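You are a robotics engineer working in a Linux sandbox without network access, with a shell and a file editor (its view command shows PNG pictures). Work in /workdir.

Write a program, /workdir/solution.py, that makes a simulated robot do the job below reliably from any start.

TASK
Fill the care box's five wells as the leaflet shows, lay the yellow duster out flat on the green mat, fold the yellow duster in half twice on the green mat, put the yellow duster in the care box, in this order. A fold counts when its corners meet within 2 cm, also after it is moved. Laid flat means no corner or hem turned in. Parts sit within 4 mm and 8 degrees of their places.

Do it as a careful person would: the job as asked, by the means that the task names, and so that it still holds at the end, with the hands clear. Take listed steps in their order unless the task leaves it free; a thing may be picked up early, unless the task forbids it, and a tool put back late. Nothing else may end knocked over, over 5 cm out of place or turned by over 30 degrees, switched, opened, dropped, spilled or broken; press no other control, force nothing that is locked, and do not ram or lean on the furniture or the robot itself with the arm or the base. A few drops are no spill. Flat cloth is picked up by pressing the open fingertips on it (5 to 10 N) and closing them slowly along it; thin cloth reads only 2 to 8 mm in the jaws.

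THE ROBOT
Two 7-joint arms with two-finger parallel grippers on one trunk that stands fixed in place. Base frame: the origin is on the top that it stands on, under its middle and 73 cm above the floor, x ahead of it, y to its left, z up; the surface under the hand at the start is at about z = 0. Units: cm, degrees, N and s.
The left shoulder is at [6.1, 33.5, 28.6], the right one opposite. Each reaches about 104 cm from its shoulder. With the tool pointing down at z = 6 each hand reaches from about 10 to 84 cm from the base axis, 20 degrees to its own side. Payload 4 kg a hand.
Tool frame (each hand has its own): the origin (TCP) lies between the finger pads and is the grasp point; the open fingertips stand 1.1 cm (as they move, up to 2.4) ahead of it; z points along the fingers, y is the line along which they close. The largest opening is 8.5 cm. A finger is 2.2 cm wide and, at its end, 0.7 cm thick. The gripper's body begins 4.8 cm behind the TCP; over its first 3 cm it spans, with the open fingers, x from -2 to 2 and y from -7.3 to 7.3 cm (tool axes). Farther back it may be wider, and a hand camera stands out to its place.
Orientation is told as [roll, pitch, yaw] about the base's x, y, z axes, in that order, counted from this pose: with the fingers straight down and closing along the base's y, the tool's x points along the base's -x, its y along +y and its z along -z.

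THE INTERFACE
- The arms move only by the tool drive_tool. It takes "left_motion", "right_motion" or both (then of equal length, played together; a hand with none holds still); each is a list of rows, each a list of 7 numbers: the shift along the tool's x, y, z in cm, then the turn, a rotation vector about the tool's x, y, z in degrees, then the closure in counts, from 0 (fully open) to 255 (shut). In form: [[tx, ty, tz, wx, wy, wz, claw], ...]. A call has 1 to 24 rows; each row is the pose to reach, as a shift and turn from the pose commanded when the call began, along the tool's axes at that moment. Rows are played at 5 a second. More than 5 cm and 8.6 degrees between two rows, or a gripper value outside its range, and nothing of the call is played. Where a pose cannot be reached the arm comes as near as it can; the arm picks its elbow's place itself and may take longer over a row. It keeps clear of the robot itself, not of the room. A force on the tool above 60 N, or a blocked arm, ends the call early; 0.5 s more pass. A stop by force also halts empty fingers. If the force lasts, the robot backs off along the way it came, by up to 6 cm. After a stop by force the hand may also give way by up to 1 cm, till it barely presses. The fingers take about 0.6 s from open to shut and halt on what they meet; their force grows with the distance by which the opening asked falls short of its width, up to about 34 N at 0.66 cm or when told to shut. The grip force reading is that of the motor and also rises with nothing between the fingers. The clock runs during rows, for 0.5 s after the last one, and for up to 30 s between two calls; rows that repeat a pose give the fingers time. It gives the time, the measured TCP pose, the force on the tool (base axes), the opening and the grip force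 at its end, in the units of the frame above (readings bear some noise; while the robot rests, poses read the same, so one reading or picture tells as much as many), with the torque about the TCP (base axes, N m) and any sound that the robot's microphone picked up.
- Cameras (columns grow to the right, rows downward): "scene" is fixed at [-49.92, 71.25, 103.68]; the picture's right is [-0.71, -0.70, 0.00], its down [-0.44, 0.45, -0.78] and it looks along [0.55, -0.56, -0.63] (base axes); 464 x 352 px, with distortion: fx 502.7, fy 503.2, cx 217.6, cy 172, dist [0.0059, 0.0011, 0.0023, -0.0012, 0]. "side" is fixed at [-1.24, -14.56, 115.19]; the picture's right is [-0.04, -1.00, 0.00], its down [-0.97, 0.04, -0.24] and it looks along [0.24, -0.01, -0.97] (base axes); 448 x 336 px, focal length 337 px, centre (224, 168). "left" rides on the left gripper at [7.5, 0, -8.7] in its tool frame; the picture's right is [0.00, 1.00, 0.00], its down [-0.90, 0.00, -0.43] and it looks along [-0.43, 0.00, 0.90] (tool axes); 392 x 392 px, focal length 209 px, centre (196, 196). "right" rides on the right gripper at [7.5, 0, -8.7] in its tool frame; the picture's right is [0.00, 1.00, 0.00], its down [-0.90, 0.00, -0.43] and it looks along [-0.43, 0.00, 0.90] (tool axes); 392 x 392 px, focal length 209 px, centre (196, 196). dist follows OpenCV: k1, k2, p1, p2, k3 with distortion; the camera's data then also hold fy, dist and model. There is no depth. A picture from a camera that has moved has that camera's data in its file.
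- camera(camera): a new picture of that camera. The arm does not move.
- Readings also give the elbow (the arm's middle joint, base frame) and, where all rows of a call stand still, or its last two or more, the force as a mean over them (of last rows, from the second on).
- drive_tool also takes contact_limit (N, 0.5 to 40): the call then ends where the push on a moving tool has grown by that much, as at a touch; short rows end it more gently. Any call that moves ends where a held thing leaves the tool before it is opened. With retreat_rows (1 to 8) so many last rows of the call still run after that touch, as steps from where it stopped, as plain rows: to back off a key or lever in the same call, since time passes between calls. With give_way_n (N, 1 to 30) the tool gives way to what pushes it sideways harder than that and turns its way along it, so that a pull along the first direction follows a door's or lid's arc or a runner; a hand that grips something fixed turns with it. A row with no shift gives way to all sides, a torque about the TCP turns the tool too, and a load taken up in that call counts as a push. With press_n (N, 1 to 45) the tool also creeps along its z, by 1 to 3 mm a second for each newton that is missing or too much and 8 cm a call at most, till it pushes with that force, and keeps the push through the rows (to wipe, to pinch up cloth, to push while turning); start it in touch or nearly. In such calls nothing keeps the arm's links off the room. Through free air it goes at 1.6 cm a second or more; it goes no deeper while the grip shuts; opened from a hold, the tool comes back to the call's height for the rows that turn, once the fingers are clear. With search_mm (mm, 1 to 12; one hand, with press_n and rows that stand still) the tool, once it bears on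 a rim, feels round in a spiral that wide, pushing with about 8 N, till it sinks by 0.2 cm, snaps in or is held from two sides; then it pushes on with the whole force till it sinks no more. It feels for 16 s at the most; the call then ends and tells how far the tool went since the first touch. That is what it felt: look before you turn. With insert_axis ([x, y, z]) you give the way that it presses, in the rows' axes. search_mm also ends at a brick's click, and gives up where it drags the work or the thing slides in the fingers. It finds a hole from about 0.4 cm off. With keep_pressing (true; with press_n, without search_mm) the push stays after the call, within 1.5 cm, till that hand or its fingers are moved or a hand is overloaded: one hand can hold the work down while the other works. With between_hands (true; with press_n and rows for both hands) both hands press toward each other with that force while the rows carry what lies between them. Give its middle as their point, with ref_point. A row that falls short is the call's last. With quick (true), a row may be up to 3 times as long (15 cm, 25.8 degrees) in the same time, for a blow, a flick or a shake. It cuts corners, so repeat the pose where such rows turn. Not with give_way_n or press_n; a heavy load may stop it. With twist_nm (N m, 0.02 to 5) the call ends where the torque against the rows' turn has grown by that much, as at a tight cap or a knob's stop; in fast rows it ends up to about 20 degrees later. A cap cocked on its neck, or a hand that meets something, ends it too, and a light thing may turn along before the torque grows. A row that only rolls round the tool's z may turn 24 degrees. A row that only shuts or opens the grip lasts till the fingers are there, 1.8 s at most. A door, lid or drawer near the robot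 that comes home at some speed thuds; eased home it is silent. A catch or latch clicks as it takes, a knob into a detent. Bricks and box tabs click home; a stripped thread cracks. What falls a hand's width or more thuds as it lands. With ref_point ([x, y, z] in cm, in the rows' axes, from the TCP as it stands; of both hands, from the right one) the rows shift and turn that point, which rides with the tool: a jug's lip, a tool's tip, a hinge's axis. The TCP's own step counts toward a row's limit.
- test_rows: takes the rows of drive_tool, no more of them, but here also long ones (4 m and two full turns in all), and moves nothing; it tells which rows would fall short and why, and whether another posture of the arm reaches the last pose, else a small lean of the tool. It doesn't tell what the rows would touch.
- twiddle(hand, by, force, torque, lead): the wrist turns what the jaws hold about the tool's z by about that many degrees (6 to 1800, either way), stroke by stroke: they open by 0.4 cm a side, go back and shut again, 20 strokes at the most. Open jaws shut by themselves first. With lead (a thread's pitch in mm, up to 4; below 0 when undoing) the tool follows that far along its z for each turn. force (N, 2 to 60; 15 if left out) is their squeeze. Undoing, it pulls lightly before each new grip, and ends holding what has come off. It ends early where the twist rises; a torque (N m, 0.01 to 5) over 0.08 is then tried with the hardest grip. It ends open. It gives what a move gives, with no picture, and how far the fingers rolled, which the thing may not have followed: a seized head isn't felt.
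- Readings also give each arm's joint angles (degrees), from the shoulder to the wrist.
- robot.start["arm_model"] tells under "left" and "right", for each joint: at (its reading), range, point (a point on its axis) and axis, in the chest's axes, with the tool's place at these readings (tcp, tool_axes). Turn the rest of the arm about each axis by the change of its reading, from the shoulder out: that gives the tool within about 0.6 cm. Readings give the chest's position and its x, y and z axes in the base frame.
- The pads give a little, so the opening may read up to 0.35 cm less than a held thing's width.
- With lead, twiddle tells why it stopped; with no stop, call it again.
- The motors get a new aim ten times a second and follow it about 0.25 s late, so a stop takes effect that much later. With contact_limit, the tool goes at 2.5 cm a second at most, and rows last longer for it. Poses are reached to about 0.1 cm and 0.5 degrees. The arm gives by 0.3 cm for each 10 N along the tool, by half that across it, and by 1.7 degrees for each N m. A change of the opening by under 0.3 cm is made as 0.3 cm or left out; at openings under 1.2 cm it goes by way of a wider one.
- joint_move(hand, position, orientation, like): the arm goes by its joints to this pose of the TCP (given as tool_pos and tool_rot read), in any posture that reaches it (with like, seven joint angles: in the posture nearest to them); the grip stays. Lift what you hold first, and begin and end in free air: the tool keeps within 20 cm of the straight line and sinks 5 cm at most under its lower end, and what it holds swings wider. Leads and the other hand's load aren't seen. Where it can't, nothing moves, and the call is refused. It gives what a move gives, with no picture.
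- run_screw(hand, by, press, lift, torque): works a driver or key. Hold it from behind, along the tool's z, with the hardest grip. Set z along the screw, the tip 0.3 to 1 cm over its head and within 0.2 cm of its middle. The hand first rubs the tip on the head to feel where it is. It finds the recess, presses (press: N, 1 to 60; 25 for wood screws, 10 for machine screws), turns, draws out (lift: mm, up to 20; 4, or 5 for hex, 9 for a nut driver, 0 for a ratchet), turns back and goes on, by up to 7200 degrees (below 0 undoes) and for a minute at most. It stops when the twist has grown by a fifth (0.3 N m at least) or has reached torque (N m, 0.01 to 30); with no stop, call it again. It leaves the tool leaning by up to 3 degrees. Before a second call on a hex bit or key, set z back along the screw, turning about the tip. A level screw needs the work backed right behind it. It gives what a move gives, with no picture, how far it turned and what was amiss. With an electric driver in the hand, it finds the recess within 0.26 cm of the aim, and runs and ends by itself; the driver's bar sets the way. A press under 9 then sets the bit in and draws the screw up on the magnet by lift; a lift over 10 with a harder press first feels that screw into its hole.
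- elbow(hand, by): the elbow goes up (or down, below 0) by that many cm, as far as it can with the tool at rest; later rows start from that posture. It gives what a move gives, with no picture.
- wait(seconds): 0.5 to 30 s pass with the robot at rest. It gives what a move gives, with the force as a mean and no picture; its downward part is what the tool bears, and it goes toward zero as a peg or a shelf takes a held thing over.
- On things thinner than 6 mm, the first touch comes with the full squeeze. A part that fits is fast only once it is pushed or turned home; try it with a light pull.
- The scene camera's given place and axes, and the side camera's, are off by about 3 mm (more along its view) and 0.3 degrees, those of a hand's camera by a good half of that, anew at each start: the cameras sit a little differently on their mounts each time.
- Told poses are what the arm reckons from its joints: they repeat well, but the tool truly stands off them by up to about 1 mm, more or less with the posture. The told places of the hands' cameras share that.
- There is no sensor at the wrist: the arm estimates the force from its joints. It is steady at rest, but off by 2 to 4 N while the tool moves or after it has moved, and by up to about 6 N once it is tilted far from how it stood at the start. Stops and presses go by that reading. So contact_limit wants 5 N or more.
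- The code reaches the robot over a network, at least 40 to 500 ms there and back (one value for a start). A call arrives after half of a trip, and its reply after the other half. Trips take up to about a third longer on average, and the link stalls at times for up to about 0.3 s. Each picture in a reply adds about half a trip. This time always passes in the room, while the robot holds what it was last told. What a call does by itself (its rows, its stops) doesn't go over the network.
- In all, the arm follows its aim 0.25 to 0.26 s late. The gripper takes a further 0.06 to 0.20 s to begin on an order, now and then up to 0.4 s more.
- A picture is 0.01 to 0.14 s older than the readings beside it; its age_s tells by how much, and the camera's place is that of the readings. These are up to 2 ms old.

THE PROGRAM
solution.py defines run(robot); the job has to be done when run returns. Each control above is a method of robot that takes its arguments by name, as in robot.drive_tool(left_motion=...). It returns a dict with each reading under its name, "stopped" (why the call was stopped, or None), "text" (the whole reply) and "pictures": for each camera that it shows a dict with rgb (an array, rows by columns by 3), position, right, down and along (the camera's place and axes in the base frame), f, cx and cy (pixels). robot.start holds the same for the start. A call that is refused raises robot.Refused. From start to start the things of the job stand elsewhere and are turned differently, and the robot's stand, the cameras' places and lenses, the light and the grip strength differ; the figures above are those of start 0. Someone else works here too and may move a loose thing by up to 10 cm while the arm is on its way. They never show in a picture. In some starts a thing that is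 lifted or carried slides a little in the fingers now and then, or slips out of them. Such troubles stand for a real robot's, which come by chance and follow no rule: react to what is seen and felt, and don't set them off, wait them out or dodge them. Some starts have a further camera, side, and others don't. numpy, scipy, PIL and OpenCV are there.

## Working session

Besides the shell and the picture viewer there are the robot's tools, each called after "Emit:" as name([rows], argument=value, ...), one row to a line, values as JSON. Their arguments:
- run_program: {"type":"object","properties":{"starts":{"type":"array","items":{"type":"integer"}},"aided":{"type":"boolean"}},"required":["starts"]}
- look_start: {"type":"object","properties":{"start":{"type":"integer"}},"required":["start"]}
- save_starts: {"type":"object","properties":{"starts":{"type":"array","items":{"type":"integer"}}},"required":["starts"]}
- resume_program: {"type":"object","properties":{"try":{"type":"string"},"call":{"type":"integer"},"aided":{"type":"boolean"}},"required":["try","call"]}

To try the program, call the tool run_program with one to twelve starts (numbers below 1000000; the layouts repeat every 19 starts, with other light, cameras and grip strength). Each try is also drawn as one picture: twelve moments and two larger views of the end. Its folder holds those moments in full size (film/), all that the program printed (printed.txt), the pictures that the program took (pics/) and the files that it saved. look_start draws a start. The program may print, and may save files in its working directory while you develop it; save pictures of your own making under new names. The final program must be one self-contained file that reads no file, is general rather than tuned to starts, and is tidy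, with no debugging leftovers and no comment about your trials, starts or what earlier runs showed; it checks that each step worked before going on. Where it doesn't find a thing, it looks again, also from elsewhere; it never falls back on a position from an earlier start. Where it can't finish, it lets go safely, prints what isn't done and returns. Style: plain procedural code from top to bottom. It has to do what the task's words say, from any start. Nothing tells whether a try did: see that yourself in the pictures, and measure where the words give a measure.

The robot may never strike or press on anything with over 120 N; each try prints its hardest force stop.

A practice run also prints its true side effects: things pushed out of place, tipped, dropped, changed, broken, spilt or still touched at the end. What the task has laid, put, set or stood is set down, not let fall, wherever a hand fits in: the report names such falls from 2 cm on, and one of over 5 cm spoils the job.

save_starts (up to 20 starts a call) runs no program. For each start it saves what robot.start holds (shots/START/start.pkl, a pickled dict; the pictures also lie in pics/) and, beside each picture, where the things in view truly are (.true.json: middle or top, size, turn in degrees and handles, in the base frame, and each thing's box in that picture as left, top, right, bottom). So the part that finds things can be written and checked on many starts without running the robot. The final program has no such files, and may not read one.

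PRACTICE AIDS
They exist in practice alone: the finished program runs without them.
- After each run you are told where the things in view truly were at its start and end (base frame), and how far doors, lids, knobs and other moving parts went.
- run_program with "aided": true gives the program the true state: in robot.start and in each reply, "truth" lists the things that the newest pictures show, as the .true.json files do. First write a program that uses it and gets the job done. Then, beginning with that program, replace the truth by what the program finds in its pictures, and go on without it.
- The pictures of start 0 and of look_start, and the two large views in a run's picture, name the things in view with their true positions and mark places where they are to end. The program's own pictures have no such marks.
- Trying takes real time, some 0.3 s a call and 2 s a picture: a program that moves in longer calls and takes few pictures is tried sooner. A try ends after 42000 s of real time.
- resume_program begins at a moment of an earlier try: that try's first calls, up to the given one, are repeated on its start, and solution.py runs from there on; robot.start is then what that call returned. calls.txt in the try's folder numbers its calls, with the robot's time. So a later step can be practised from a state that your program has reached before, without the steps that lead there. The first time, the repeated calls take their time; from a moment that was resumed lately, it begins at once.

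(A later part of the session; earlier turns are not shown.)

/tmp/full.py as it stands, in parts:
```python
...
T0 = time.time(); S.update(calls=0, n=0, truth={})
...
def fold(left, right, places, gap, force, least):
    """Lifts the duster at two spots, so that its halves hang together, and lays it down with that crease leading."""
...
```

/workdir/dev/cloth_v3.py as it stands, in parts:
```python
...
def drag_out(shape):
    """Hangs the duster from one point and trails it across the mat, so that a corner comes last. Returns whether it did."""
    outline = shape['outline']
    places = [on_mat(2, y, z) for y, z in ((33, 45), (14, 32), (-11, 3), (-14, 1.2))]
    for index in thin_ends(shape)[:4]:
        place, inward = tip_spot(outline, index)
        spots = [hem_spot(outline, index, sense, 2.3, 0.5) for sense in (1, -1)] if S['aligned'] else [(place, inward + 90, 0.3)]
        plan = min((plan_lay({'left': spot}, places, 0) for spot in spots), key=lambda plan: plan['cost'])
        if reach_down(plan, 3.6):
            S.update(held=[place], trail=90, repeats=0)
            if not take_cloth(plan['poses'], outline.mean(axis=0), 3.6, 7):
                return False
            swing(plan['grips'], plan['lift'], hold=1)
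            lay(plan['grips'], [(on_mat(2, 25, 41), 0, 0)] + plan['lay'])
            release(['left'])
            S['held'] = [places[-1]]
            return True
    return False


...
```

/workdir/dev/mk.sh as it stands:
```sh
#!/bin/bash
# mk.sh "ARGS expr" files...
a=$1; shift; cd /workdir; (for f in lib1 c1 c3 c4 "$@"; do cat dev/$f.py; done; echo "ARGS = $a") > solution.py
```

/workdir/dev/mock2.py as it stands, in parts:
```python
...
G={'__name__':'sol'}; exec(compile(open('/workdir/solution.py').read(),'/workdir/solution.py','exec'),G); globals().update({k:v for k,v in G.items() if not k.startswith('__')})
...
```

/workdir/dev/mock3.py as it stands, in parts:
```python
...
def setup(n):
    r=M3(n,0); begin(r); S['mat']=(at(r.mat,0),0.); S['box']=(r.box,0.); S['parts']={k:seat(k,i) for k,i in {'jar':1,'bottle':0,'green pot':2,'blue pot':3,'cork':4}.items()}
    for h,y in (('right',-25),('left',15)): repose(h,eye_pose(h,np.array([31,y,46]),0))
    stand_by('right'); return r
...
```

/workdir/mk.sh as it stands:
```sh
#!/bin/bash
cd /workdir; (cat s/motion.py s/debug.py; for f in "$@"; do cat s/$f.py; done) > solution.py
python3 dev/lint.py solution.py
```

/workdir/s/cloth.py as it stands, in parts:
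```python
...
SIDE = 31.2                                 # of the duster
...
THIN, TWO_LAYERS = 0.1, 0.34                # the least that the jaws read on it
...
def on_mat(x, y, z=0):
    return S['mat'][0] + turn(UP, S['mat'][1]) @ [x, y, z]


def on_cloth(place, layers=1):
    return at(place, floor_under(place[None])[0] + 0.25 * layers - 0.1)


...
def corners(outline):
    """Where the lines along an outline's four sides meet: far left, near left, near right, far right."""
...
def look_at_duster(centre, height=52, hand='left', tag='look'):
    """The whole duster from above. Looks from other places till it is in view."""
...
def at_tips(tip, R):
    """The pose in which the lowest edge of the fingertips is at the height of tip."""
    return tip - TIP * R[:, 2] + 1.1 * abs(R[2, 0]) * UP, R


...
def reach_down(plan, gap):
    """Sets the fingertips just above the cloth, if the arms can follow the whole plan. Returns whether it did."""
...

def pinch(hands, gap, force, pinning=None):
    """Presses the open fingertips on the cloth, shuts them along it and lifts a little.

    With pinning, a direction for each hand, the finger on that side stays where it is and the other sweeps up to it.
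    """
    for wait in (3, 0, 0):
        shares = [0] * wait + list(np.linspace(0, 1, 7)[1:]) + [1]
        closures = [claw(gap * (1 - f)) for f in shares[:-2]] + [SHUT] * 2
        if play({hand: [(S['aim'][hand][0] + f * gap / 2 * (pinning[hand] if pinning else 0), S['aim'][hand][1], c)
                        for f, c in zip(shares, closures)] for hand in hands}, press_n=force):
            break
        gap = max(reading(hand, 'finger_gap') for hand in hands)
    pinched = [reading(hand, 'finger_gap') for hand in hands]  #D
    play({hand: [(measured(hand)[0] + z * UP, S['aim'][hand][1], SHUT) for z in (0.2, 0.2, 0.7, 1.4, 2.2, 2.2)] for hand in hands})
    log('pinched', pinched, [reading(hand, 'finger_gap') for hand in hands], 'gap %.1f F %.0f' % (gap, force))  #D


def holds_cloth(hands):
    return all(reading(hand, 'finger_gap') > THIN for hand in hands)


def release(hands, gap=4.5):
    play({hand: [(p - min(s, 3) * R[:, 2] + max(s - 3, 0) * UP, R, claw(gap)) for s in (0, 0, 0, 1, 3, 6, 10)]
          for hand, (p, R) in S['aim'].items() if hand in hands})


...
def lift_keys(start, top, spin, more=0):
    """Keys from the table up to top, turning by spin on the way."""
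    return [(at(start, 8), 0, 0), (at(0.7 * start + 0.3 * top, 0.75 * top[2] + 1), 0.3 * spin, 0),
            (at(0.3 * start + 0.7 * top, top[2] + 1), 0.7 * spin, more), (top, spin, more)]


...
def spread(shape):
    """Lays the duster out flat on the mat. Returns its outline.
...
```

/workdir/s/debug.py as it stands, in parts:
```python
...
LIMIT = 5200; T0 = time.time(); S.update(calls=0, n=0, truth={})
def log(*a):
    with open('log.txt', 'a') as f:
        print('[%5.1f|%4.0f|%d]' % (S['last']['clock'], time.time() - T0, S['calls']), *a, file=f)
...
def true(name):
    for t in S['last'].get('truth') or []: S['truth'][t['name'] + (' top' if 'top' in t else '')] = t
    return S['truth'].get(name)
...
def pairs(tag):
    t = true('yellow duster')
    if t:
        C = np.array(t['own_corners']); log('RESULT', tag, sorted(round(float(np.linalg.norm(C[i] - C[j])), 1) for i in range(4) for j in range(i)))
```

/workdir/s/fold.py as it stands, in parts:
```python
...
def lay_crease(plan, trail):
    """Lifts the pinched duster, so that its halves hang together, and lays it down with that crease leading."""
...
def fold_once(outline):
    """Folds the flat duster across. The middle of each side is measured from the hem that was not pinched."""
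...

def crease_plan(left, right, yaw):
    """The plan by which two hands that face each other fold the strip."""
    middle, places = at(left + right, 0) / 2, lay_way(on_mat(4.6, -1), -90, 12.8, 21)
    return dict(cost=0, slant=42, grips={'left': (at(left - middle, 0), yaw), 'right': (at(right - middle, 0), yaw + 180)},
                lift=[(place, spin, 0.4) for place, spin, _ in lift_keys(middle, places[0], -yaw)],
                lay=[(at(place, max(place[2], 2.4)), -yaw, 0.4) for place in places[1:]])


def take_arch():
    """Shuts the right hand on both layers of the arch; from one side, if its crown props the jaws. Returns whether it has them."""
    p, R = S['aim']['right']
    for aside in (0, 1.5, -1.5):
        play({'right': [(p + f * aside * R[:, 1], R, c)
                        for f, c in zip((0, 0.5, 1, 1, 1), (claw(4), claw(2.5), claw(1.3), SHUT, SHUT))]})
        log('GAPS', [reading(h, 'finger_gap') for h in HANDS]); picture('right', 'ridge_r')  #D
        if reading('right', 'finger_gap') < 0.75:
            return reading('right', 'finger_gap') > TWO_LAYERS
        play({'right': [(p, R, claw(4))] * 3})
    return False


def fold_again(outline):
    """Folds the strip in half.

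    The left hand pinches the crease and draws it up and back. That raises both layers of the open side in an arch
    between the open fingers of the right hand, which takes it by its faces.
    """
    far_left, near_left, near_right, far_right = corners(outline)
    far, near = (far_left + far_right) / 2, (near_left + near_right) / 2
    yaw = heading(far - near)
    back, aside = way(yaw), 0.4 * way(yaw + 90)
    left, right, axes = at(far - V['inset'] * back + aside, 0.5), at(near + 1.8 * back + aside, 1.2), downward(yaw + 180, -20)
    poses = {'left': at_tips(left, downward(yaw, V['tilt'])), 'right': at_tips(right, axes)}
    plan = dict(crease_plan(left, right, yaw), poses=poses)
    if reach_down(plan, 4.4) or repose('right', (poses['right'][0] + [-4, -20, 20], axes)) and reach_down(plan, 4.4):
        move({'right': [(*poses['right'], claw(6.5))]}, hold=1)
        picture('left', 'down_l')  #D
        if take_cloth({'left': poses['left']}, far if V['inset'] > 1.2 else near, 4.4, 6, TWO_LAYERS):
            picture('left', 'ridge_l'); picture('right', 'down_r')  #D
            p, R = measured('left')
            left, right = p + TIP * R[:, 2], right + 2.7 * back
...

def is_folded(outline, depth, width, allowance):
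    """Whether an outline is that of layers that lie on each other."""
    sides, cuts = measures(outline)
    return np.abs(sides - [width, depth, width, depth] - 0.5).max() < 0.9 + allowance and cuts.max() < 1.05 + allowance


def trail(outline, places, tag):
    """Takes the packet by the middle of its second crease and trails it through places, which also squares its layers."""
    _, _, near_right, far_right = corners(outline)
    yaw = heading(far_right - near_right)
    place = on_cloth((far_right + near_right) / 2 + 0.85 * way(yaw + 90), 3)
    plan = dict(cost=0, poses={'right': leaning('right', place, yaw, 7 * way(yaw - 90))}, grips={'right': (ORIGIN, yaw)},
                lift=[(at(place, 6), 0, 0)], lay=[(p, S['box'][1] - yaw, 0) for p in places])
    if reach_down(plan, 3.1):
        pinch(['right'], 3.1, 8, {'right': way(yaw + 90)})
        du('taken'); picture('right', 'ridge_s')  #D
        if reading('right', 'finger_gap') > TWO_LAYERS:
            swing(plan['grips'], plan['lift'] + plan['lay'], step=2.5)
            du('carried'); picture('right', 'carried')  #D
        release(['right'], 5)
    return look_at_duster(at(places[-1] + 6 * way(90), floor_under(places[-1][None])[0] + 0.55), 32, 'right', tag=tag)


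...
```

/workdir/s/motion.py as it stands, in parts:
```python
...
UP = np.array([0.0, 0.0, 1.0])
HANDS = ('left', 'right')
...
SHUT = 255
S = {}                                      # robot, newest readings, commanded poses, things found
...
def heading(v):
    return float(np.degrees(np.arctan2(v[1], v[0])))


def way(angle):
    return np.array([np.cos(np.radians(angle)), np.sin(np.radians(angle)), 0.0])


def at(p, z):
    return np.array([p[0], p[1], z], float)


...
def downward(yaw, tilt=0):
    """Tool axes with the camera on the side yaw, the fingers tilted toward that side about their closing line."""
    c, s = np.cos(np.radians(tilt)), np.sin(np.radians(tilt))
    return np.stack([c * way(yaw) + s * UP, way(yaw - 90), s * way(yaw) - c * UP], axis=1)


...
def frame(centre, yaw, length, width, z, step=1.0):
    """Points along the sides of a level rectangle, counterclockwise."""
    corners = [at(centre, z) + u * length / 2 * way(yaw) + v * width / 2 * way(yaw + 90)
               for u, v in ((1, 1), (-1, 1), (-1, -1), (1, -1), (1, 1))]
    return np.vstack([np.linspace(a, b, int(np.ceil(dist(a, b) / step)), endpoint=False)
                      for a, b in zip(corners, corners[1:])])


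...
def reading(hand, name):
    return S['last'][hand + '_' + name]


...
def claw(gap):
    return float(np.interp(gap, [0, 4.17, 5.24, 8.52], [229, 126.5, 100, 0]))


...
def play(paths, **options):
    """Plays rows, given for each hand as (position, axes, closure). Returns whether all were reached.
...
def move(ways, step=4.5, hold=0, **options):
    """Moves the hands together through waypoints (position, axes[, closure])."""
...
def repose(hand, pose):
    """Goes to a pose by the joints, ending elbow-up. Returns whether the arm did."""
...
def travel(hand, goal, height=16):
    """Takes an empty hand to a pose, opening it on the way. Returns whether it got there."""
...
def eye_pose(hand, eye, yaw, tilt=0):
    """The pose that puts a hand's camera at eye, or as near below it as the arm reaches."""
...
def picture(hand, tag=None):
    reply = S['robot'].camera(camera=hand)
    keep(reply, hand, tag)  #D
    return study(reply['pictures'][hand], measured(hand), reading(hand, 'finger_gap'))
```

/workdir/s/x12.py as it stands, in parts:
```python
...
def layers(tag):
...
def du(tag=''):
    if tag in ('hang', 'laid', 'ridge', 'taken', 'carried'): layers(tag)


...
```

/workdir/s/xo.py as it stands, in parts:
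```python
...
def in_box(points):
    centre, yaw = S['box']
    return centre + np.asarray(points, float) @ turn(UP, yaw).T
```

```bash
cd /workdir; cp -r s bak/s_050; python3 - <<'EOF'
s=open('s/cloth.py').read()
old=s[s.index("    for wait in (3, 0, 0):\n"):s.index("    pinched = [reading(hand")]
new='''    for wait in (3, 0, 0):
        gaps = [gap] * wait + list(np.linspace(gap, 0, max(7, int(gap) + 2))[1:]) + [0]
        if play({hand: [(S['aim'][hand][0] + (gap - g) / 2 * (pinning[hand] if pinning else 0) + (shorter(gap) - shorter(g)) * UP,
                         S['aim'][hand][1], claw(g) if g else SHUT) for g in gaps] for hand in hands}, press_n=force):
            break
        gap = max(reading(hand, 'finger_gap') for hand in hands)
'''
s=s.replace(old,new)
s=s.replace('''def pinch(hands, gap, force, pinning=None):''','''def shorter(gap):
    """By how much the fingers reach less far when they are wide open."""
    return 0.215 * max(0, gap - 4.6)


def pinch(hands, gap, force, pinning=None):''')
open('s/cloth.py','w').write(s)
s=open('s/fold.py').read()
a=s.index("def crease_plan"); b=s.index("def is_folded")
new='''def crease_plan(left, right, yaw):
    """The plan by which two hands that face each other fold the strip.

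    The hems brush the mat slantwise as they land, away from the open corner, so that this is not run over.
    """
    middle = at(left + right, 0) / 2
    top, *places = (on_mat(*p) for p in ((-1, 16, 14.5), (-1, 15.5, 12.8), (6.5, 7, 9), (7, -5.5, 2.6), (7, -9, 2.4)))
    return dict(cost=0, slant=42, grips={'left': (at(left - middle, 0), yaw), 'right': (at(right - middle, 0), yaw + 180)},
                lift=[(place, spin, 0.4) for place, spin, _ in lift_keys(middle, top, -yaw)],
                lay=[(place, -yaw, 0.4) for place in places])


def take_ridge(end):
    """Slides the right hand's nearly shut jaws along the ridge to a pose and shuts them. Returns whether they have both layers."""
    p, R = S['aim']['right']
    shares = [0.02, 0.04, 0.06, 0.08, 0.1, 0.12, *np.linspace(0.2, 0.96, 7), 0.98, 1]
    closures = [claw(gap) for gap in [5, 3.8, 2.8, 2] + [1.25] * 10] + [SHUT]
    play({'right': [(p + f * (end[0] - p), R, c) for f, c in zip(shares, closures)]})
    for aside in (0, 1.2, -1.2):
        log('GAPS', [reading(h, 'finger_gap') for h in HANDS]); picture('right', 'ridge_r')  #D
        if reading('right', 'finger_gap') > 0.75:
            play({'right': [(end[0] + f * aside * R[:, 1] + 0.1 * f * UP, R, c) for f, c in ((0, claw(2.5)), (0.5, claw(1.3)), (1, claw(1.25)), (1, SHUT))]})
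    return TWO_LAYERS < reading('right', 'finger_gap') < 0.75


def fold_again(outline):
    """Folds the strip in half.

    The left hand pinches the crease and lifts it. That raises both layers in a ridge between the open fingers
    of the right hand, which follows it to the open side and takes it there by its faces.
    """
    far_left, near_left, near_right, far_right = corners(outline)
    far, near = (far_left + far_right) / 2, (near_left + near_right) / 2
    yaw = heading(far - near)
    back, aside, axes = way(yaw), 0.4 * way(yaw + 90), downward(yaw + 180, -20)
    left, right = at(far - 1.25 * back + aside, 0.5 - shorter(7)), at(near + 3.2 * back + aside, 1.2)
    poses = {'left': at_tips(left, downward(yaw, -9)), 'right': at_tips(right + 4.8 * back, axes)}
    plan = dict(crease_plan(left, right, yaw), poses=poses)
    if reach_down(plan, 7) or repose('right', (poses['right'][0] + [-4, -20, 20], axes)) and reach_down(plan, 7):
        pinch(['left'], 7, 6)
        picture('left', 'ridge_l'); du('pinch')  #D
        if holds_cloth(['left']):
            move({'left': [at_tips(at(left, 5), downward(yaw, -17))], 'right': [poses['right']]}, step=1.5, hold=1)
            du('arch'); picture('right', 'arch')  #D
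            if take_ridge(at_tips(right, axes)) and holds_cloth(HANDS):
                lay_crease(plan, 90)
                log('GAPS', [reading(h, 'finger_gap') for h in HANDS]); picture('right', 'laid_r')  #D
        release(HANDS, 4)
    return look_at_duster(on_mat(4.6, -4, 0.7), 30, 'right', tag='fold2')


'''
s=s[:a]+new+s[b:]
s=s.replace("place = on_cloth((far_right + near_right) / 2 + 0.85 * way(yaw + 90), 3)","place = on_cloth((far_right + near_right) / 2 + 1.1 * way(yaw + 90), 3)")
s=s.replace("if reach_down(plan, 3.1):\n        pinch(['right'], 3.1, 8,","if reach_down(plan, 3.6):\n        pinch(['right'], 3.6, 8,")
open('s/fold.py','w').write(s)
EOF
cat dev/mock5.py; sed -n 1,60p dev/mock4.py
```

```text
exec(open('/workdir/dev/mock3.py').read().split("if __name__=='__main__':\n    os.makedirs('/tmp/m3'")[0])
os.makedirs('/tmp/m3',exist_ok=True); os.chdir('/tmp/m3'); os.system('rm -f log.txt')
r=setup(0)
for f in sorted(glob.glob('/workdir/runs/046*/p*_arch.pkl')):
    D=pickle.load(open(f,'rb')); pic=prep(D); old=S['last']; S['last']=D['read']; p,R=measured('right'); S['last']=old
    tip=p+TIP*R[:,2]; yaw=lean_and_yaw(R)[1]+180
    print(f[-20:],(open_side(pic,tip,yaw)-tip).round(1))
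seen=set(); G['TWO_LAYERS']=0.15
G['open_side']=lambda pic,tip,yaw: tip-(MODES[V['mode']]['start'])*way(yaw)
for n in range(19):
    r=setup(n)
    if tuple(S['mat'][0]) in seen: continue
    seen.add(tuple(S['mat'][0])); log('====',n,S['mat'][0]); print('====',S['mat'][0]); S.update(trail=0)
    r.cloth=frame(on_mat(4.6,-3),0,15.6,31.2,.4,.25); o=fold_once(frame(on_mat(0,0),4,31,31,0,.25))['outline']
    for k,mode in enumerate(MODES):
        V.update(inset=1.3,tilt=-9*(k%2),mode=mode); print(mode,fold_again(o,k==5)[1],end=' ')
        if k<5: look_at_duster(on_mat(5,-2),38)
        if k==2: stretch_strip(o); look_at_duster(on_mat(5,-2),38)
# folds and stow on ideal outlines
exec(open('/workdir/dev/mock3.py').read().split("if __name__=='__main__':\n    os.makedirs('/tmp/m3'")[0])
os.makedirs('/tmp/m3',exist_ok=True); os.chdir('/tmp/m3'); os.system('rm -f log.txt')
seen=set(); G['TWO_LAYERS']=0.15
for n in range(19):
    r=setup(n)
    if tuple(S['mat'][0]) in seen: continue
    seen.add(tuple(S['mat'][0])); log('====',n,S['mat'][0]); print('====',S['mat'][0]); S.update(trail=0)
    V.update(inset=.9,tilt=-6)
    r.cloth=frame(on_mat(4.6,-3),0,15.6,31.2,.4,.25); o=fold_once(frame(on_mat(0,0),4,31,31,0,.25))['outline']
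    r.cloth=frame(on_mat(4.6,4.5),0,15.6,15.6,.4,.25); o=fold_again(o)['outline']
    r.cloth=frame(on_mat(4.6,-11),0,15.6,15.6,.4,.25)
    for k in 'CB': o=trail(o,[on_mat(4.6,y,z) for y,z in WAYS[k]],'t')['outline']
    r.cloth=frame(in_box([3.1,0,0]),0,15.6,15.6,1.4,.25); trail(o,[in_box([3.1, y, z]) for y, z in ((10, 8), (0, 7), (-4, 4), (-6, 2.4))],'s')
```

```bash
cd /workdir; cat > dev/mock4.py <<'EOF'
# folds and stow on ideal outlines
exec(open('/workdir/dev/mock3.py').read().split("if __name__=='__main__':\n    os.makedirs('/tmp/m3'")[0])
os.makedirs('/tmp/m3',exist_ok=True); os.chdir('/tmp/m3'); os.system('rm -f log.txt')
seen=set(); G['TWO_LAYERS']=0.15
for n in range(19):
    r=setup(n)
    if tuple(S['mat'][0]) in seen: continue
    seen.add(tuple(S['mat'][0])); log('====',n,S['mat'][0]); print('====',S['mat'][0]); S.update(trail=0)
    r.cloth=frame(on_mat(7.5,-3),0,15.6,31.2,.4,.25); o=fold_once(frame(on_mat(0,0),4,31,31,0,.25))['outline']
    r.cloth=frame(on_mat(4.6,-4),0,15.6,15.6,.4,.25); o=fold_again(o)['outline']
    r.cloth=frame(in_box([3.1,0,0]),0,15.6,15.6,1.4,.25); trail(o,[in_box([3.1, y, z]) for y, z in ((10, 8), (0, 7), (-4, 4), (-6, 2.4))],'s')
EOF
sed -n 1,80p dev/mock3.py | head -90; ./mk.sh vision places models parts cloth fold main; timeout 550 python3 dev/mock4.py 2>&1 | tail -50; grep -c . /tmp/m3/log.txt; grep "====\|TEST\|SHORT\|REFUSED\|ASKEW\|LOOK" /tmp/m3/log.txt | cut -c1-170 | head -50
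```

```text
"""planner check: real pictures of run 012, kinematic robot"""
import sys,glob; sys.argv=[0]+sys.argv[1:]
exec(open('/workdir/dev/mock2.py').read().split("if __name__")[0])
def prep(D):
    rd=D['read']; pic=D['pic']; old=S['last']
    h='left' if np.linalg.norm(pic['position']-rd['left_tool_pos'])<13 else 'right'
    S['last']=rd; out=study(pic,measured(h),rd[h+'_finger_gap']); S['last']=old; return out
class M3(Mock):
    def reply(s,*a,**k):
        r=Mock.reply(s,*a,**k)
        for h in HANDS: r[h+'_finger_gap']=max(r[h+'_finger_gap'],.2)
        return r
    def drive_tool(s,**kw):
        if kw.pop('quick',0): return s.reply()
        r=Mock.drive_tool(s,**kw); a,b=(limbs(h,*s.pose[h]) for h in HANDS)
        room=(np.linalg.norm(a[:,None,:3]-b[:,:3],axis=2)-a[:,None,3]-b[:,3]).min()
        if room<1.5: print('ROOM',room,s.t)
        return r
def setup(n):
    r=M3(n,0); begin(r); S['mat']=(at(r.mat,0),0.); S['box']=(r.box,0.); S['parts']={k:seat(k,i) for k,i in {'jar':1,'bottle':0,'green pot':2,'blue pot':3,'cork':4}.items()}
    for h,y in (('right',-25),('left',15)): repose(h,eye_pose(h,np.array([31,y,46]),0))
    stand_by('right'); return r
def shape_of(f):
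    D=pickle.load(open(f,'rb')); t=[t for t in D['truth'] or [] if 'duster' in t['name']]
    return trace(prep(D),t[0]['centre'] if t else S['mat'][0])
if __name__=='__main__':
    os.makedirs('/tmp/m3',exist_ok=True); os.chdir('/tmp/m3'); os.system('rm -f log.txt')
    for d in sorted(glob.glob('/workdir/runs/'+sys.argv[1]),key=lambda d:int(d.split('start')[1])):
        n=int(d.split('start')[1])
        for f in sorted(glob.glob(d+'/p[0-9]*.pkl')):
            tag=f.split('_')[-1][:-4]
            if tag not in sys.argv[2].split(','): continue
            r=setup(n); sh=shape_of(f); t0=time.time(); t=r.t; log('====',n,tag)
            S.update(held=[] if tag=='heap' else [on_mat(2,-14)] if tag=='op0' else [on_mat(-14,-11),on_mat(-14,12)],trail=90 if tag=='op0' else 0,repeats=int(tag not in('heap','op0')),missed=[],aligned=True,vary=lambda:[(.3,25,0,False),(.3,25,1,True)][n%2])
            ok=drag_out(sh) if tag=='heap' else smooth_corners(sh['outline']) if tag=='op8' else lay_out(sh,4.2,7,.3)
            print(n,tag,ok,'%.1f/%.0f'%(time.time()-t0,r.t-t),end=' | ')
==== [39.5  8.5  0. ]
==== [39.5 13.5  0. ]
==== [39.5 23.5  0. ]
==== [39.5 33.5  0. ]
ROOM 0.22690074443647212 92.4000000000006
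==== [34.5 28.5  0. ]
ROOM 0.736245450331098 91.00000000000058
==== [34.5 18.5  0. ]
==== [39.5 18.5  0. ]
98
[ 18.5|   0|6] ==== 0 [39.5  8.5  0. ]
[ 18.5|   2|59] ==== 1 [39.5 13.5  0. ]
[ 18.7|   3|112] ==== 2 [39.5 23.5  0. ]
[ 19.1|   5|171] ==== 4 [39.5 33.5  0. ]
[ 18.9|   7|248] ==== 9 [34.5 28.5  0. ]
[ 18.5|   9|319] ==== 13 [34.5 18.5  0. ]
[ 18.5|  11|390] ==== 17 [39.5 18.5  0. ]
```

```bash
cd /workdir; awk '/==== 4 /,/==== 9 /' /tmp/m3/log.txt | cut -c1-150; cat > s/x13.py <<'EOF'


def truly():
    C = np.array(true('yellow duster')['own_corners'])
    return max(np.linalg.norm(a - b) for a in C for b in C)


def put_duster_away():
    shape = look_at_duster(on_mat(-8, 33), 46, tag='heap')
    S.update(held=[], trail=90)
    for attempt in range(9):
        outline = spread(shape)
        log('RESULT flat')
        shape = fold_once(outline)
        pairs('fold1')
        if not is_folded(shape['outline'], SIDE / 2, SIDE, 0.3):
            continue
        shape = fold_again(shape['outline'])
        pairs('fold2')
        if truly() < 6 and is_folded(shape['outline'], SIDE / 2, SIDE / 2, 1.5):
            for k, (eye, yaw, tilt) in enumerate((([-2, 4, 14], 0, 15),)):
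                p = corners(shape['outline'])[1]
                pose = eye_pose('right', at(p + [eye[0], -eye[1] * 0, 0], eye[2]) + [0, 0, 4], yaw, tilt)
                if pose and travel('right', pose): picture('right', 'corner')
            shape = trail(shape['outline'], [in_box([3.1, y, z]) for y, z in ((10, 8), (0, 7), (-4, 4), (-6, 2.4))], 'stow')
            pairs('stow')
        if time.time() - T0 > LIMIT - 1500:
            return
EOF
cat s/x3.py; ./mk.sh vision places models parts cloth fold main x3 x13
```

```text
[ 19.1|   5|171] ==== 4 [39.5 33.5  0. ]
[ 19.1|   5|171] GRIPS [38.21 46.94  0.35] [40.09 20.01  0.35] cost 5 spin -4 (94, 0) (94, 0)
[ 37.5|   5|176] pinched [0.2, 0.2] [0.2, 0.2] gap 4.6 F 10
[ 58.0|   5|184] area 486 sides, cuts [31.2 15.6 31.2 15.6] [0.2 0.3 0.3 0.2]
[ 58.0|   5|184] GRIPS [53.45 30.9   0.16] [47.1  30.9   1.58] cost 0 spin -0 (0, -9) (-180, -20)
[ 78.8|   5|190] pinched [0.2] [0.2] gap 7.0 F 6
[ 85.4|   5|194] GAPS [0.2, 0.2]
[ 85.4|   5|195] GAPS [0.2, 0.2]
[ 85.4|   5|196] GAPS [0.2, 0.2]
[ 97.3|   5|199] GAPS [0.2, 0.2]
[109.5|   5|206] area 233 sides, cuts [15.3 15.2 15.4 15.2] [0.2 0.2 0.2 0.2]
[109.5|   5|206] GRIPS [44.1  22.94  0.85] cost 0 spin 0 (0, 0)
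[118.6|   5|211] pinched [0.2] [0.2] gap 3.6 F 8
[126.9|   6|218] area 255 sides, cuts [16. 16. 16. 16.] [0.4 0.3 0.3 0.4]
[ 18.9|   7|248] ==== 9 [34.5 28.5  0. ]


def fill_wells():
    first_look()
    for hand, y in (('right', -25), ('left', 15)):
        pose = eye_pose(hand, np.array([31, y, 46]), 0)
        if not repose(hand, pose):
            park(other(hand))
            repose(hand, pose)
```

```bash
cd /workdir; sed -i 's/((-1, 16, 14.5), (-1, 15.5, 12.8), (6.5, 7, 9), (7, -5.5, 2.6), (7, -9, 2.4))/((-1, 14, 14.5), (-1, 13.5, 12.8), (6.5, 5, 9), (7, -7, 2.6), (7, -10.5, 2.4))/; s/on_mat(4.6, -4, 0.7), 30/on_mat(4.6, -5, 0.7), 30/' s/fold.py; python3 - <<'EOF'
s=open('/workdir/s/fold.py').read()
s=s.replace("""    for aside in (0, 1.2, -1.2):
        log('GAPS', [reading(h, 'finger_gap') for h in HANDS]); picture('right', 'ridge_r')  #D
        if reading('right', 'finger_gap') > 0.75:
""","""    log('GAPS', [reading(h, 'finger_gap') for h in HANDS]); picture('right', 'ridge_r')  #D
    for aside in (0, 1.2, -1.2):
        if reading('right', 'finger_gap') > 0.75:
""").replace("""(1, claw(1.25)), (1, SHUT))]})
""","""(1, claw(1.25)), (1, SHUT))]})
            log('GAPS', [reading(h, 'finger_gap') for h in HANDS]); picture('right', 'ridge_r')  #D
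""")
open('/workdir/s/fold.py','w').write(s)
EOF
./mk.sh vision places models parts cloth fold main; timeout 550 python3 dev/mock4.py 2>&1 | tail; ./mk.sh vision places models parts cloth fold main x3 x13; cp -r s bak/s_051
```

```text
==== [39.5  8.5  0. ]
==== [39.5 13.5  0. ]
==== [39.5 23.5  0. ]
==== [39.5 33.5  0. ]
ROOM 1.4008172124498444 91.4000000000006
==== [34.5 28.5  0. ]
==== [34.5 18.5  0. ]
==== [39.5 18.5  0. ]
```

Emit:
run_program(starts=[93,94,95,96,97,98,99,100,101,102,103,104], aided=true)

```text
start 93: the program ran to its end; ended at 587 s after 230 calls; force stops 0; side effects: none; picture: runs/051_start93/film.png
truly, at the start (base frame, cm): oak oil bottle middle [7.0, -8.1, 5.3], turned 6.0 degrees; beeswax jar middle [22.0, -36.8, 2.4], turned -178.0 degrees; green touch-up pot middle [0.6, -24.5, 2.8], turned -6.0 degrees; blue touch-up pot middle [11.0, 6.1, 2.8], turned 116.0 degrees; cork block middle [18.5, -16.0, 3.5], turned -6.0 degrees; yellow duster middle [31.4, 52.7, 1.6], its own corners [[38.8, 55.0, 0.1], [31.0, 49.7, 0.1], [16.8, 51.7, 0.1], [34.5, 62.8, -0.2]], 31% lying open; green mat top [39.5, 18.5, 0.2], turned -90.0 degrees; care box top [44.1, -18.5, 0.8], turned -90.0 degrees; care box middle [41.0, -18.5, 1.8], turned -90.0 degrees; care leaflet middle [65.4, -24.0, 13.3], turned -90.0 degrees
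truly, at the end (base frame, cm): oak oil bottle middle [7.0, -8.1, 5.3], turned 6.0 degrees; beeswax jar middle [22.0, -36.8, 2.4], turned -178.0 degrees; green touch-up pot middle [0.6, -24.5, 2.8], turned -6.0 degrees; blue touch-up pot middle [11.0, 6.1, 2.8], turned 116.0 degrees; cork block middle [18.5, -16.0, 3.5], turned -6.0 degrees; yellow duster middle [47.3, 14.2, 1.4], its own corners [[36.3, 17.0, 0.3], [47.0, 24.8, 0.8], [40.7, 22.5, 0.3], [40.8, 22.4, 1.7]], 29% lying open; green mat top [39.5, 18.5, 0.2], turned -90.0 degrees; care box top [44.1, -18.5, 0.8], turned -90.0 degrees; care box middle [41.0, -18.5, 1.8], turned -90.0 degrees

start 94: the program ran to its end; ended at 764 s after 299 calls; force stops 0; side effects: none; picture: runs/051_start94/film.png
truly, at the start (base frame, cm): oak oil bottle middle [32.1, -41.7, 5.3], turned 61.0 degrees; beeswax jar middle [10.3, -9.4, 2.4], turned 162.0 degrees; green touch-up pot middle [6.7, 12.7, 2.8], turned 60.0 degrees; blue touch-up pot middle [7.3, -23.7, 2.8], turned -172.0 degrees; cork block middle [17.3, -22.6, 3.5], turned -180.0 degrees; yellow duster middle [30.6, 48.8, 1.8], its own corners [[39.3, 51.4, 0.1], [29.5, 47.0, 0.1], [17.3, 49.3, 0.1], [35.0, 56.7, 0.1]], 31% lying open; green mat top [34.5, 18.5, 0.2], turned -90.0 degrees; care box top [39.1, -18.5, 0.8], turned -90.0 degrees; care box middle [36.0, -18.5, 1.8], turned -90.0 degrees; care leaflet middle [60.4, -24.0, 13.3], turned -90.0 degrees
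truly, at the end (base frame, cm): oak oil bottle middle [32.1, -41.7, 5.3], turned 61.0 degrees; beeswax jar middle [10.3, -9.4, 2.4], turned 162.0 degrees; green touch-up pot middle [6.7, 12.7, 2.8], turned 60.0 degrees; blue touch-up pot middle [7.3, -23.7, 2.8], turned -172.0 degrees; cork block middle [17.3, -22.6, 3.5], turned -180.0 degrees; yellow duster middle [34.5, 15.3, 0.4], its own corners [[50.0, 31.0, 0.3], [19.3, 30.8, 0.3], [18.9, -0.6, 0.8], [50.3, -0.2, 0.3]], 98% lying open; green mat top [34.5, 18.5, 0.2], turned -90.0 degrees; care box top [39.1, -18.5, 0.8], turned -90.0 degrees; care box middle [36.0, -18.5, 1.8], turned -90.0 degrees; care leaflet middle [60.4, -24.0, 13.3], turned -90.0 degrees
Not done: fill the wells, lay the duster out flat, fold it twice, put it in the box (time).

start 95: the program ran to its end; ended at 667 s after 287 calls; force stops 0; side effects: none; picture: runs/051_start95/film.png
truly, at the start (base frame, cm): oak oil bottle middle [14.6, -15.5, 5.3], turned 42.0 degrees; beeswax jar middle [5.4, -23.9, 2.4], turned 27.0 degrees; green touch-up pot middle [17.6, -32.7, 2.8], turned -34.0 degrees; blue touch-up pot middle [14.8, -26.2, 2.8], turned -96.0 degrees; cork block middle [22.6, -16.7, 3.5], turned 106.0 degrees; yellow duster middle [39.3, 41.0, 1.8], its own corners [[46.7, 43.2, 0.1], [38.9, 39.1, 1.3], [25.6, 41.4, 0.1], [42.0, 50.7, 0.1]], 30% lying open; green mat top [39.5, 8.5, 0.2], turned -90.0 degrees; care box top [44.1, -28.5, 0.8], turned -90.0 degrees; care box middle [41.0, -28.5, 1.8], turned -90.0 degrees; care leaflet middle [65.4, -34.0, 13.3], turned -90.0 degrees
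truly, at the end (base frame, cm): oak oil bottle middle [14.6, -15.5, 5.3], turned 42.0 degrees; beeswax jar middle [5.4, -23.9, 2.4], turned 27.0 degrees; green touch-up pot middle [17.6, -32.7, 2.8], turned -34.0 degrees; blue touch-up pot middle [14.8, -26.2, 2.8], turned -96.0 degrees; cork block middle [22.6, -16.7, 3.5], turned 106.0 degrees; yellow duster middle [44.3, 2.6, 1.2], its own corners [[36.9, 8.1, 1.4], [37.7, 11.1, 1.7], [37.4, 10.5, 1.3], [37.1, 7.0, 2.2]], 25% lying open; green mat top [39.5, 8.5, 0.2], turned -90.0 degrees; care box top [44.1, -28.5, 0.8], turned -90.0 degrees; care box middle [41.0, -28.5, 1.8], turned -90.0 degrees

start 96: the program ran to its end; ended at 900 s after 379 calls; force stops 0; side effects: none; picture: runs/051_start96/film.png
truly, at the start (base frame, cm): oak oil bottle middle [6.6, -23.9, 5.3], turned -45.0 degrees; beeswax jar middle [13.6, -23.2, 2.4], turned -16.0 degrees; green touch-up pot middle [10.3, -12.3, 2.8], turned -127.0 degrees; blue touch-up pot middle [21.2, -28.5, 2.8], turned -79.0 degrees; cork block middle [22.1, -17.3, 3.5], turned -139.0 degrees; yellow duster middle [32.5, 42.0, 1.8], its own corners [[41.5, 45.8, 0.1], [32.3, 39.0, 0.1], [19.2, 40.4, 0.1], [35.4, 51.7, 0.1]], 33% lying open; green mat top [39.5, 13.5, 0.2], turned -90.0 degrees; care box top [44.1, -23.5, 0.8], turned -90.0 degrees; care box middle [41.0, -23.5, 1.8], turned -90.0 degrees; care leaflet middle [65.4, -29.0, 13.3], turned -90.0 degrees
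truly, at the end (base frame, cm): oak oil bottle middle [6.6, -23.9, 5.3], turned -45.0 degrees; beeswax jar middle [13.6, -23.2, 2.4], turned -16.0 degrees; green touch-up pot middle [10.3, -12.3, 2.8], turned -127.0 degrees; blue touch-up pot middle [21.2, -28.5, 2.8], turned -79.0 degrees; cork block middle [22.1, -17.3, 3.5], turned -139.0 degrees; yellow duster middle [34.2, 8.9, 0.4], its own corners [[51.0, 23.6, 0.8], [47.5, -5.8, 0.3], [17.8, -6.3, 0.3], [19.3, 24.7, 0.3]], 99% lying open; green mat top [39.5, 13.5, 0.2], turned -90.0 degrees; care box top [44.1, -23.5, 0.8], turned -90.0 degrees; care box middle [41.0, -23.5, 1.8], turned -90.0 degrees; care leaflet middle [65.4, -29.0, 13.3], turned -90.0 degrees
Not done: fill the wells, lay the duster out flat, fold it twice, put it in the box (time).

start 97: the program ran to its end; ended at 950 s after 436 calls; force stops 0; side effects: none; picture: runs/051_start97/film.png
truly, at the start (base frame, cm): oak oil bottle middle [4.2, -15.2, 5.3], turned 3.0 degrees; beeswax jar middle [20.5, -6.7, 2.4], turned -96.0 degrees; green touch-up pot middle [11.3, 6.7, 2.8], turned -121.0 degrees; blue touch-up pot middle [10.2, -4.6, 2.8], turned 34.0 degrees; cork block middle [19.7, -15.2, 3.5], turned -5.0 degrees; yellow duster middle [36.1, 59.7, 1.5], its own corners [[44.3, 60.2, 0.1], [35.4, 55.1, 0.1], [23.3, 60.9, 0.1], [39.6, 67.0, -4.5]], 32% lying open; green mat top [39.5, 23.5, 0.2], turned -90.0 degrees; care box top [44.1, -13.5, 0.8], turned -90.0 degrees; care box middle [41.0, -13.5, 1.8], turned -90.0 degrees; care leaflet middle [65.4, -19.0, 13.3], turned -90.0 degrees
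truly, at the end (base frame, cm): oak oil bottle middle [4.2, -15.2, 5.3], turned 3.0 degrees; beeswax jar middle [20.5, -6.7, 2.4], turned -96.0 degrees; green touch-up pot middle [11.3, 6.7, 2.8], turned -121.0 degrees; blue touch-up pot middle [10.2, -4.6, 2.8], turned 34.0 degrees; cork block middle [19.7, -15.2, 3.5], turned -5.0 degrees; yellow duster middle [45.2, 18.3, 1.0], its own corners [[38.5, 26.9, 0.6], [38.5, 26.4, 0.6], [36.3, 23.6, 0.9], [38.0, 24.0, 2.6]], 27% lying open; green mat top [39.5, 23.5, 0.2], turned -90.0 degrees; care box top [44.1, -13.5, 0.8], turned -90.0 degrees; care box middle [41.0, -13.5, 1.8], turned -90.0 degrees; care leaflet middle [65.4, -19.0, 13.3], turned -90.0 degrees

start 98: the program ran to its end; ended at 775 s after 344 calls; force stops 0; side effects: none; picture: runs/051_start98/film.png
truly, at the start (base frame, cm): oak oil bottle middle [14.6, -27.8, 5.3], turned -8.0 degrees; beeswax jar middle [27.3, -42.5, 2.4], turned 67.0 degrees; green touch-up pot middle [13.8, 6.9, 2.8], turned -33.0 degrees; blue touch-up pot middle [17.2, -8.5, 2.8], turned 113.0 degrees; cork block middle [16.9, -20.5, 3.5], turned -62.0 degrees; yellow duster middle [32.2, 60.8, 1.7], its own corners [[40.7, 66.2, 0.1], [33.2, 57.6, 0.2], [18.7, 56.3, 0.1], [33.5, 67.2, -4.9]], 30% lying open; green mat top [39.5, 23.5, 0.2], turned -90.0 degrees; care box top [44.1, -13.5, 0.8], turned -90.0 degrees; care box middle [41.0, -13.5, 1.8], turned -90.0 degrees; care leaflet middle [65.4, -19.0, 13.3], turned -90.0 degrees
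truly, at the end (base frame, cm): oak oil bottle middle [14.6, -27.8, 5.3], turned -8.0 degrees; beeswax jar middle [27.3, -42.5, 2.4], turned 67.0 degrees; green touch-up pot middle [13.8, 6.9, 2.8], turned -33.0 degrees; blue touch-up pot middle [17.2, -8.5, 2.8], turned 113.0 degrees; cork block middle [16.9, -20.5, 3.5], turned -62.0 degrees; yellow duster middle [41.5, 29.1, 0.4], its own corners [[27.7, 12.1, 0.3], [58.8, 15.2, 0.3], [55.6, 46.2, 0.1], [26.1, 41.9, 0.3]], 99% lying open; green mat top [39.5, 23.5, 0.2], turned -90.0 degrees; care box top [44.1, -13.5, 0.8], turned -90.0 degrees; care box middle [41.0, -13.5, 1.8], turned -90.0 degrees; care leaflet middle [65.4, -19.0, 13.3], turned -90.0 degrees
Not done: fill the wells, lay the duster out flat, fold it twice, put it in the box (time).

start 99: the program ran to its end; ended at 811 s after 352 calls; force stops 0; side effects: none; picture: runs/051_start99/film.png
truly, at the start (base frame, cm): oak oil bottle middle [8.3, -6.4, 5.3], turned -131.0 degrees; beeswax jar middle [24.4, -23.1, 2.4], turned 80.0 degrees; green touch-up pot middle [20.0, 1.1, 2.8], turned -134.0 degrees; blue touch-up pot middle [14.3, -14.5, 2.8], turned -64.0 degrees; cork block middle [8.1, 13.3, 3.5], turned -71.0 degrees; yellow duster middle [31.9, 61.7, 1.8], its own corners [[38.9, 64.1, 0.1], [30.9, 62.0, 0.1], [19.3, 60.1, 0.1], [34.8, 71.3, 0.1]], 30% lying open; green mat top [39.5, 33.5, 0.2], turned -90.0 degrees; care box top [44.1, -3.5, 0.8], turned -90.0 degrees; care box middle [41.0, -3.5, 1.8], turned -90.0 degrees; care leaflet middle [65.4, -9.0, 13.3], turned -90.0 degrees
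truly, at the end (base frame, cm): oak oil bottle middle [8.3, -6.4, 5.3], turned -131.0 degrees; beeswax jar middle [24.4, -23.1, 2.4], turned 80.0 degrees; green touch-up pot middle [20.0, 1.1, 2.8], turned -134.0 degrees; blue touch-up pot middle [14.3, -14.5, 2.8], turned -64.0 degrees; cork block middle [8.1, 13.3, 3.5], turned -71.0 degrees; yellow duster middle [43.5, 27.4, 0.4], its own corners [[58.5, 11.5, 0.5], [59.7, 42.6, 0.3], [28.3, 43.6, 0.3], [28.5, 14.1, 2.0]], 99% lying open; green mat top [39.5, 33.5, 0.2], turned -90.0 degrees; care box top [44.1, -3.5, 0.8], turned -90.0 degrees; care box middle [41.0, -3.5, 1.8], turned -90.0 degrees
Not done: fill the wells, lay the duster out flat, fold it twice, put it in the box (time).

start 100: the program ran to its end; ended at 757 s after 325 calls; force stops 0; side effects: none; picture: runs/051_start100/film.png
truly, at the start (base frame, cm): oak oil bottle middle [23.9, -24.1, 5.3], turned 55.0 degrees; beeswax jar middle [20.0, 6.2, 2.4], turned -49.0 degrees; green touch-up pot middle [22.3, -9.0, 2.8], turned 164.0 degrees; blue touch-up pot middle [11.6, -13.8, 2.8], turned 58.0 degrees; cork block middle [15.7, -24.3, 3.5], turned -144.0 degrees; yellow duster middle [37.6, 67.8, 1.8], its own corners [[46.4, 68.7, 0.1], [36.5, 67.8, 0.3], [23.8, 70.0, 0.1], [43.3, 73.4, 0.1]], 29% lying open; green mat top [39.5, 33.5, 0.2], turned -90.0 degrees; care box top [44.1, -3.5, 0.8], turned -90.0 degrees; care box middle [41.0, -3.5, 1.8], turned -90.0 degrees; care leaflet middle [65.4, -9.0, 13.3], turned -90.0 degrees
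truly, at the end (base frame, cm): oak oil bottle middle [23.9, -24.1, 5.3], turned 55.0 degrees; beeswax jar middle [20.0, 6.2, 2.4], turned -49.0 degrees; green touch-up pot middle [22.3, -9.0, 2.8], turned 164.0 degrees; blue touch-up pot middle [11.6, -13.8, 2.8], turned 58.0 degrees; cork block middle [15.7, -24.3, 3.5], turned -144.0 degrees; yellow duster middle [45.5, 26.9, 0.8], its own corners [[36.9, 31.8, 2.0], [37.5, 32.8, 0.9], [39.2, 36.1, 0.7], [37.6, 33.5, 0.3]], 28% lying open; green mat top [39.5, 33.5, 0.2], turned -90.0 degrees; care box top [44.1, -3.5, 0.8], turned -90.0 degrees; care box middle [41.0, -3.5, 1.8], turned -90.0 degrees

start 101: the program ran to its end; ended at 740 s after 334 calls; force stops 0; side effects: none; picture: runs/051_start101/film.png
truly, at the start (base frame, cm): oak oil bottle middle [22.8, -27.4, 5.3], turned -136.0 degrees; beeswax jar middle [5.6, -11.6, 2.4], turned 79.0 degrees; green touch-up pot middle [1.1, -20.2, 2.8], turned 138.0 degrees; blue touch-up pot middle [39.3, -42.7, 2.8], turned 47.0 degrees; cork block middle [9.5, 2.5, 3.5], turned -35.0 degrees; yellow duster middle [27.6, 51.5, 1.4], its own corners [[35.0, 56.0, 0.1], [27.0, 50.6, 0.4], [15.2, 47.2, 0.1], [29.1, 56.9, -5.9]], 30% lying open; green mat top [39.5, 13.5, 0.2], turned -90.0 degrees; care box top [44.1, -23.5, 0.8], turned -90.0 degrees; care box middle [41.0, -23.5, 1.8], turned -90.0 degrees; care leaflet middle [65.4, -29.0, 13.3], turned -90.0 degrees
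truly, at the end (base frame, cm): oak oil bottle middle [22.8, -27.4, 5.3], turned -136.0 degrees; beeswax jar middle [5.6, -11.6, 2.4], turned 79.0 degrees; green touch-up pot middle [1.1, -20.2, 2.8], turned 138.0 degrees; blue touch-up pot middle [39.3, -42.7, 2.8], turned 47.0 degrees; cork block middle [9.5, 2.5, 3.5], turned -35.0 degrees; yellow duster middle [30.3, 14.3, 0.6], its own corners [[23.5, -1.2, 0.3], [22.8, 29.5, 0.3], [22.5, 29.3, 0.4], [23.8, -0.8, 1.2]], 48% lying open; green mat top [39.5, 13.5, 0.2], turned -90.0 degrees; care box top [44.1, -23.5, 0.8], turned -90.0 degrees; care box middle [41.0, -23.5, 1.8], turned -90.0 degrees; care leaflet middle [65.4, -29.0, 13.3], turned -90.0 degrees
Not done: fill the wells, lay the duster out flat, fold it twice, put it in the box (time).

start 102: the program ran to its end; ended at 648 s after 280 calls; force stops 0; side effects: none; picture: runs/051_start102/film.png
truly, at the start (base frame, cm): oak oil bottle middle [13.2, -15.5, 5.3], turned -144.0 degrees; beeswax jar middle [20.5, -39.7, 2.4], turned -94.0 degrees; green touch-up pot middle [22.1, -25.8, 2.8], turned -173.0 degrees; blue touch-up pot middle [19.7, -11.7, 2.8], turned 8.0 degrees; cork block middle [36.1, -39.4, 3.5], turned -93.0 degrees; yellow duster middle [33.1, 50.7, 1.7], its own corners [[40.7, 51.5, 0.1], [32.2, 49.3, 1.0], [19.3, 51.5, 0.1], [38.0, 54.9, 1.2]], 27% lying open; green mat top [39.5, 13.5, 0.2], turned -90.0 degrees; care box top [44.1, -23.5, 0.8], turned -90.0 degrees; care box middle [41.0, -23.5, 1.8], turned -90.0 degrees; care leaflet middle [65.4, -29.0, 13.3], turned -90.0 degrees
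truly, at the end (base frame, cm): oak oil bottle middle [13.2, -15.5, 5.3], turned -144.0 degrees; beeswax jar middle [20.5, -39.7, 2.4], turned -94.0 degrees; green touch-up pot middle [22.1, -25.8, 2.8], turned -173.0 degrees; blue touch-up pot middle [19.7, -11.7, 2.8], turned 8.0 degrees; cork block middle [36.1, -39.4, 3.5], turned -93.0 degrees; yellow duster middle [44.1, -23.5, 1.2], its own corners [[37.6, -14.0, 1.1], [36.9, -17.3, 1.2], [36.7, -17.6, 1.4], [37.6, -14.3, 1.0]], 29% lying open; green mat top [39.5, 13.5, 0.2], turned -90.0 degrees; care box top [44.1, -23.5, 0.8], turned -90.0 degrees; care box middle [41.0, -23.5, 1.8], turned -90.0 degrees; care leaflet middle [65.4, -29.0, 13.3], turned -90.0 degrees

start 103: the program ran to its end; ended at 765 s after 344 calls; force stops 0; side effects: none; picture: runs/051_start103/film.png
truly, at the start (base frame, cm): oak oil bottle middle [6.7, -11.4, 5.3], turned -142.0 degrees; beeswax jar middle [21.1, -8.2, 2.4], turned 174.0 degrees; green touch-up pot middle [37.5, -34.0, 2.8], turned 168.0 degrees; blue touch-up pot middle [7.4, -18.3, 2.8], turned 38.0 degrees; cork block middle [9.6, 4.0, 3.5], turned -55.0 degrees; yellow duster middle [31.6, 59.4, 1.8], its own corners [[38.8, 63.4, 0.1], [32.6, 56.1, 0.1], [20.1, 58.3, 0.1], [35.5, 66.8, -3.7]], 30% lying open; green mat top [39.5, 23.5, 0.2], turned -90.0 degrees; care box top [44.1, -13.5, 0.8], turned -90.0 degrees; care box middle [41.0, -13.5, 1.8], turned -90.0 degrees; care leaflet middle [65.4, -19.0, 13.3], turned -90.0 degrees
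truly, at the end (base frame, cm): oak oil bottle middle [6.7, -11.4, 5.3], turned -142.0 degrees; beeswax jar middle [21.1, -8.2, 2.4], turned 174.0 degrees; green touch-up pot middle [37.5, -34.0, 2.8], turned 168.0 degrees; blue touch-up pot middle [7.4, -18.3, 2.8], turned 38.0 degrees; cork block middle [9.6, 4.0, 3.5], turned -55.0 degrees; yellow duster middle [44.8, 21.0, 0.4], its own corners [[37.5, 4.7, 0.5], [37.5, 35.8, 1.5], [38.8, 37.2, 1.0], [37.4, 6.1, 1.9]], 53% lying open; green mat top [39.5, 23.5, 0.2], turned -90.0 degrees; care box top [44.2, -13.5, 0.8], turned -90.0 degrees; care box middle [41.1, -13.5, 1.8], turned -90.0 degrees; care leaflet middle [65.5, -19.3, 13.3], turned -90.0 degrees
Not done: fill the wells, lay the duster out flat, fold it twice, put it in the box (time).

start 104: the program ran to its end; ended at 705 s after 278 calls; force stops 0; side effects: none; picture: runs/051_start104/film.png
truly, at the start (base frame, cm): oak oil bottle middle [6.3, -22.3, 5.3], turned -80.0 degrees; beeswax jar middle [11.0, -4.2, 2.4], turned -41.0 degrees; green touch-up pot middle [10.7, 20.4, 2.8], turned -115.0 degrees; blue touch-up pot middle [14.9, -25.3, 2.8], turned 20.0 degrees; cork block middle [10.5, 5.3, 3.5], turned -165.0 degrees; yellow duster middle [27.5, 65.2, 1.4], its own corners [[35.3, 69.5, 0.1], [26.4, 64.6, 0.1], [16.3, 64.1, 0.1], [29.7, 72.5, -4.5]], 32% lying open; green mat top [34.5, 28.5, 0.2], turned -90.0 degrees; care box top [39.1, -8.5, 0.8], turned -90.0 degrees; care leaflet middle [60.4, -14.0, 13.3], turned -90.0 degrees; care box middle [36.0, -8.5, 1.8], turned -90.0 degrees
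truly, at the end (base frame, cm): oak oil bottle middle [6.3, -22.3, 5.3], turned -80.0 degrees; beeswax jar middle [11.0, -4.2, 2.4], turned -41.0 degrees; green touch-up pot middle [10.7, 20.4, 2.8], turned -115.0 degrees; blue touch-up pot middle [14.9, -25.3, 2.8], turned 20.0 degrees; cork block middle [10.5, 5.3, 3.5], turned -165.0 degrees; yellow duster middle [39.4, -8.6, 1.3], its own corners [[32.4, -0.5, 1.2], [32.9, -0.9, 1.6], [31.6, -1.4, 0.9], [32.8, -0.5, 0.9]], 26% lying open; green mat top [34.5, 28.5, 0.2], turned -90.0 degrees; care box top [39.1, -8.5, 0.8], turned -90.0 degrees; care box middle [36.0, -8.5, 1.8], turned -90.0 degrees; care leaflet middle [60.4, -14.0, 13.3], turned -90.0 degrees
```

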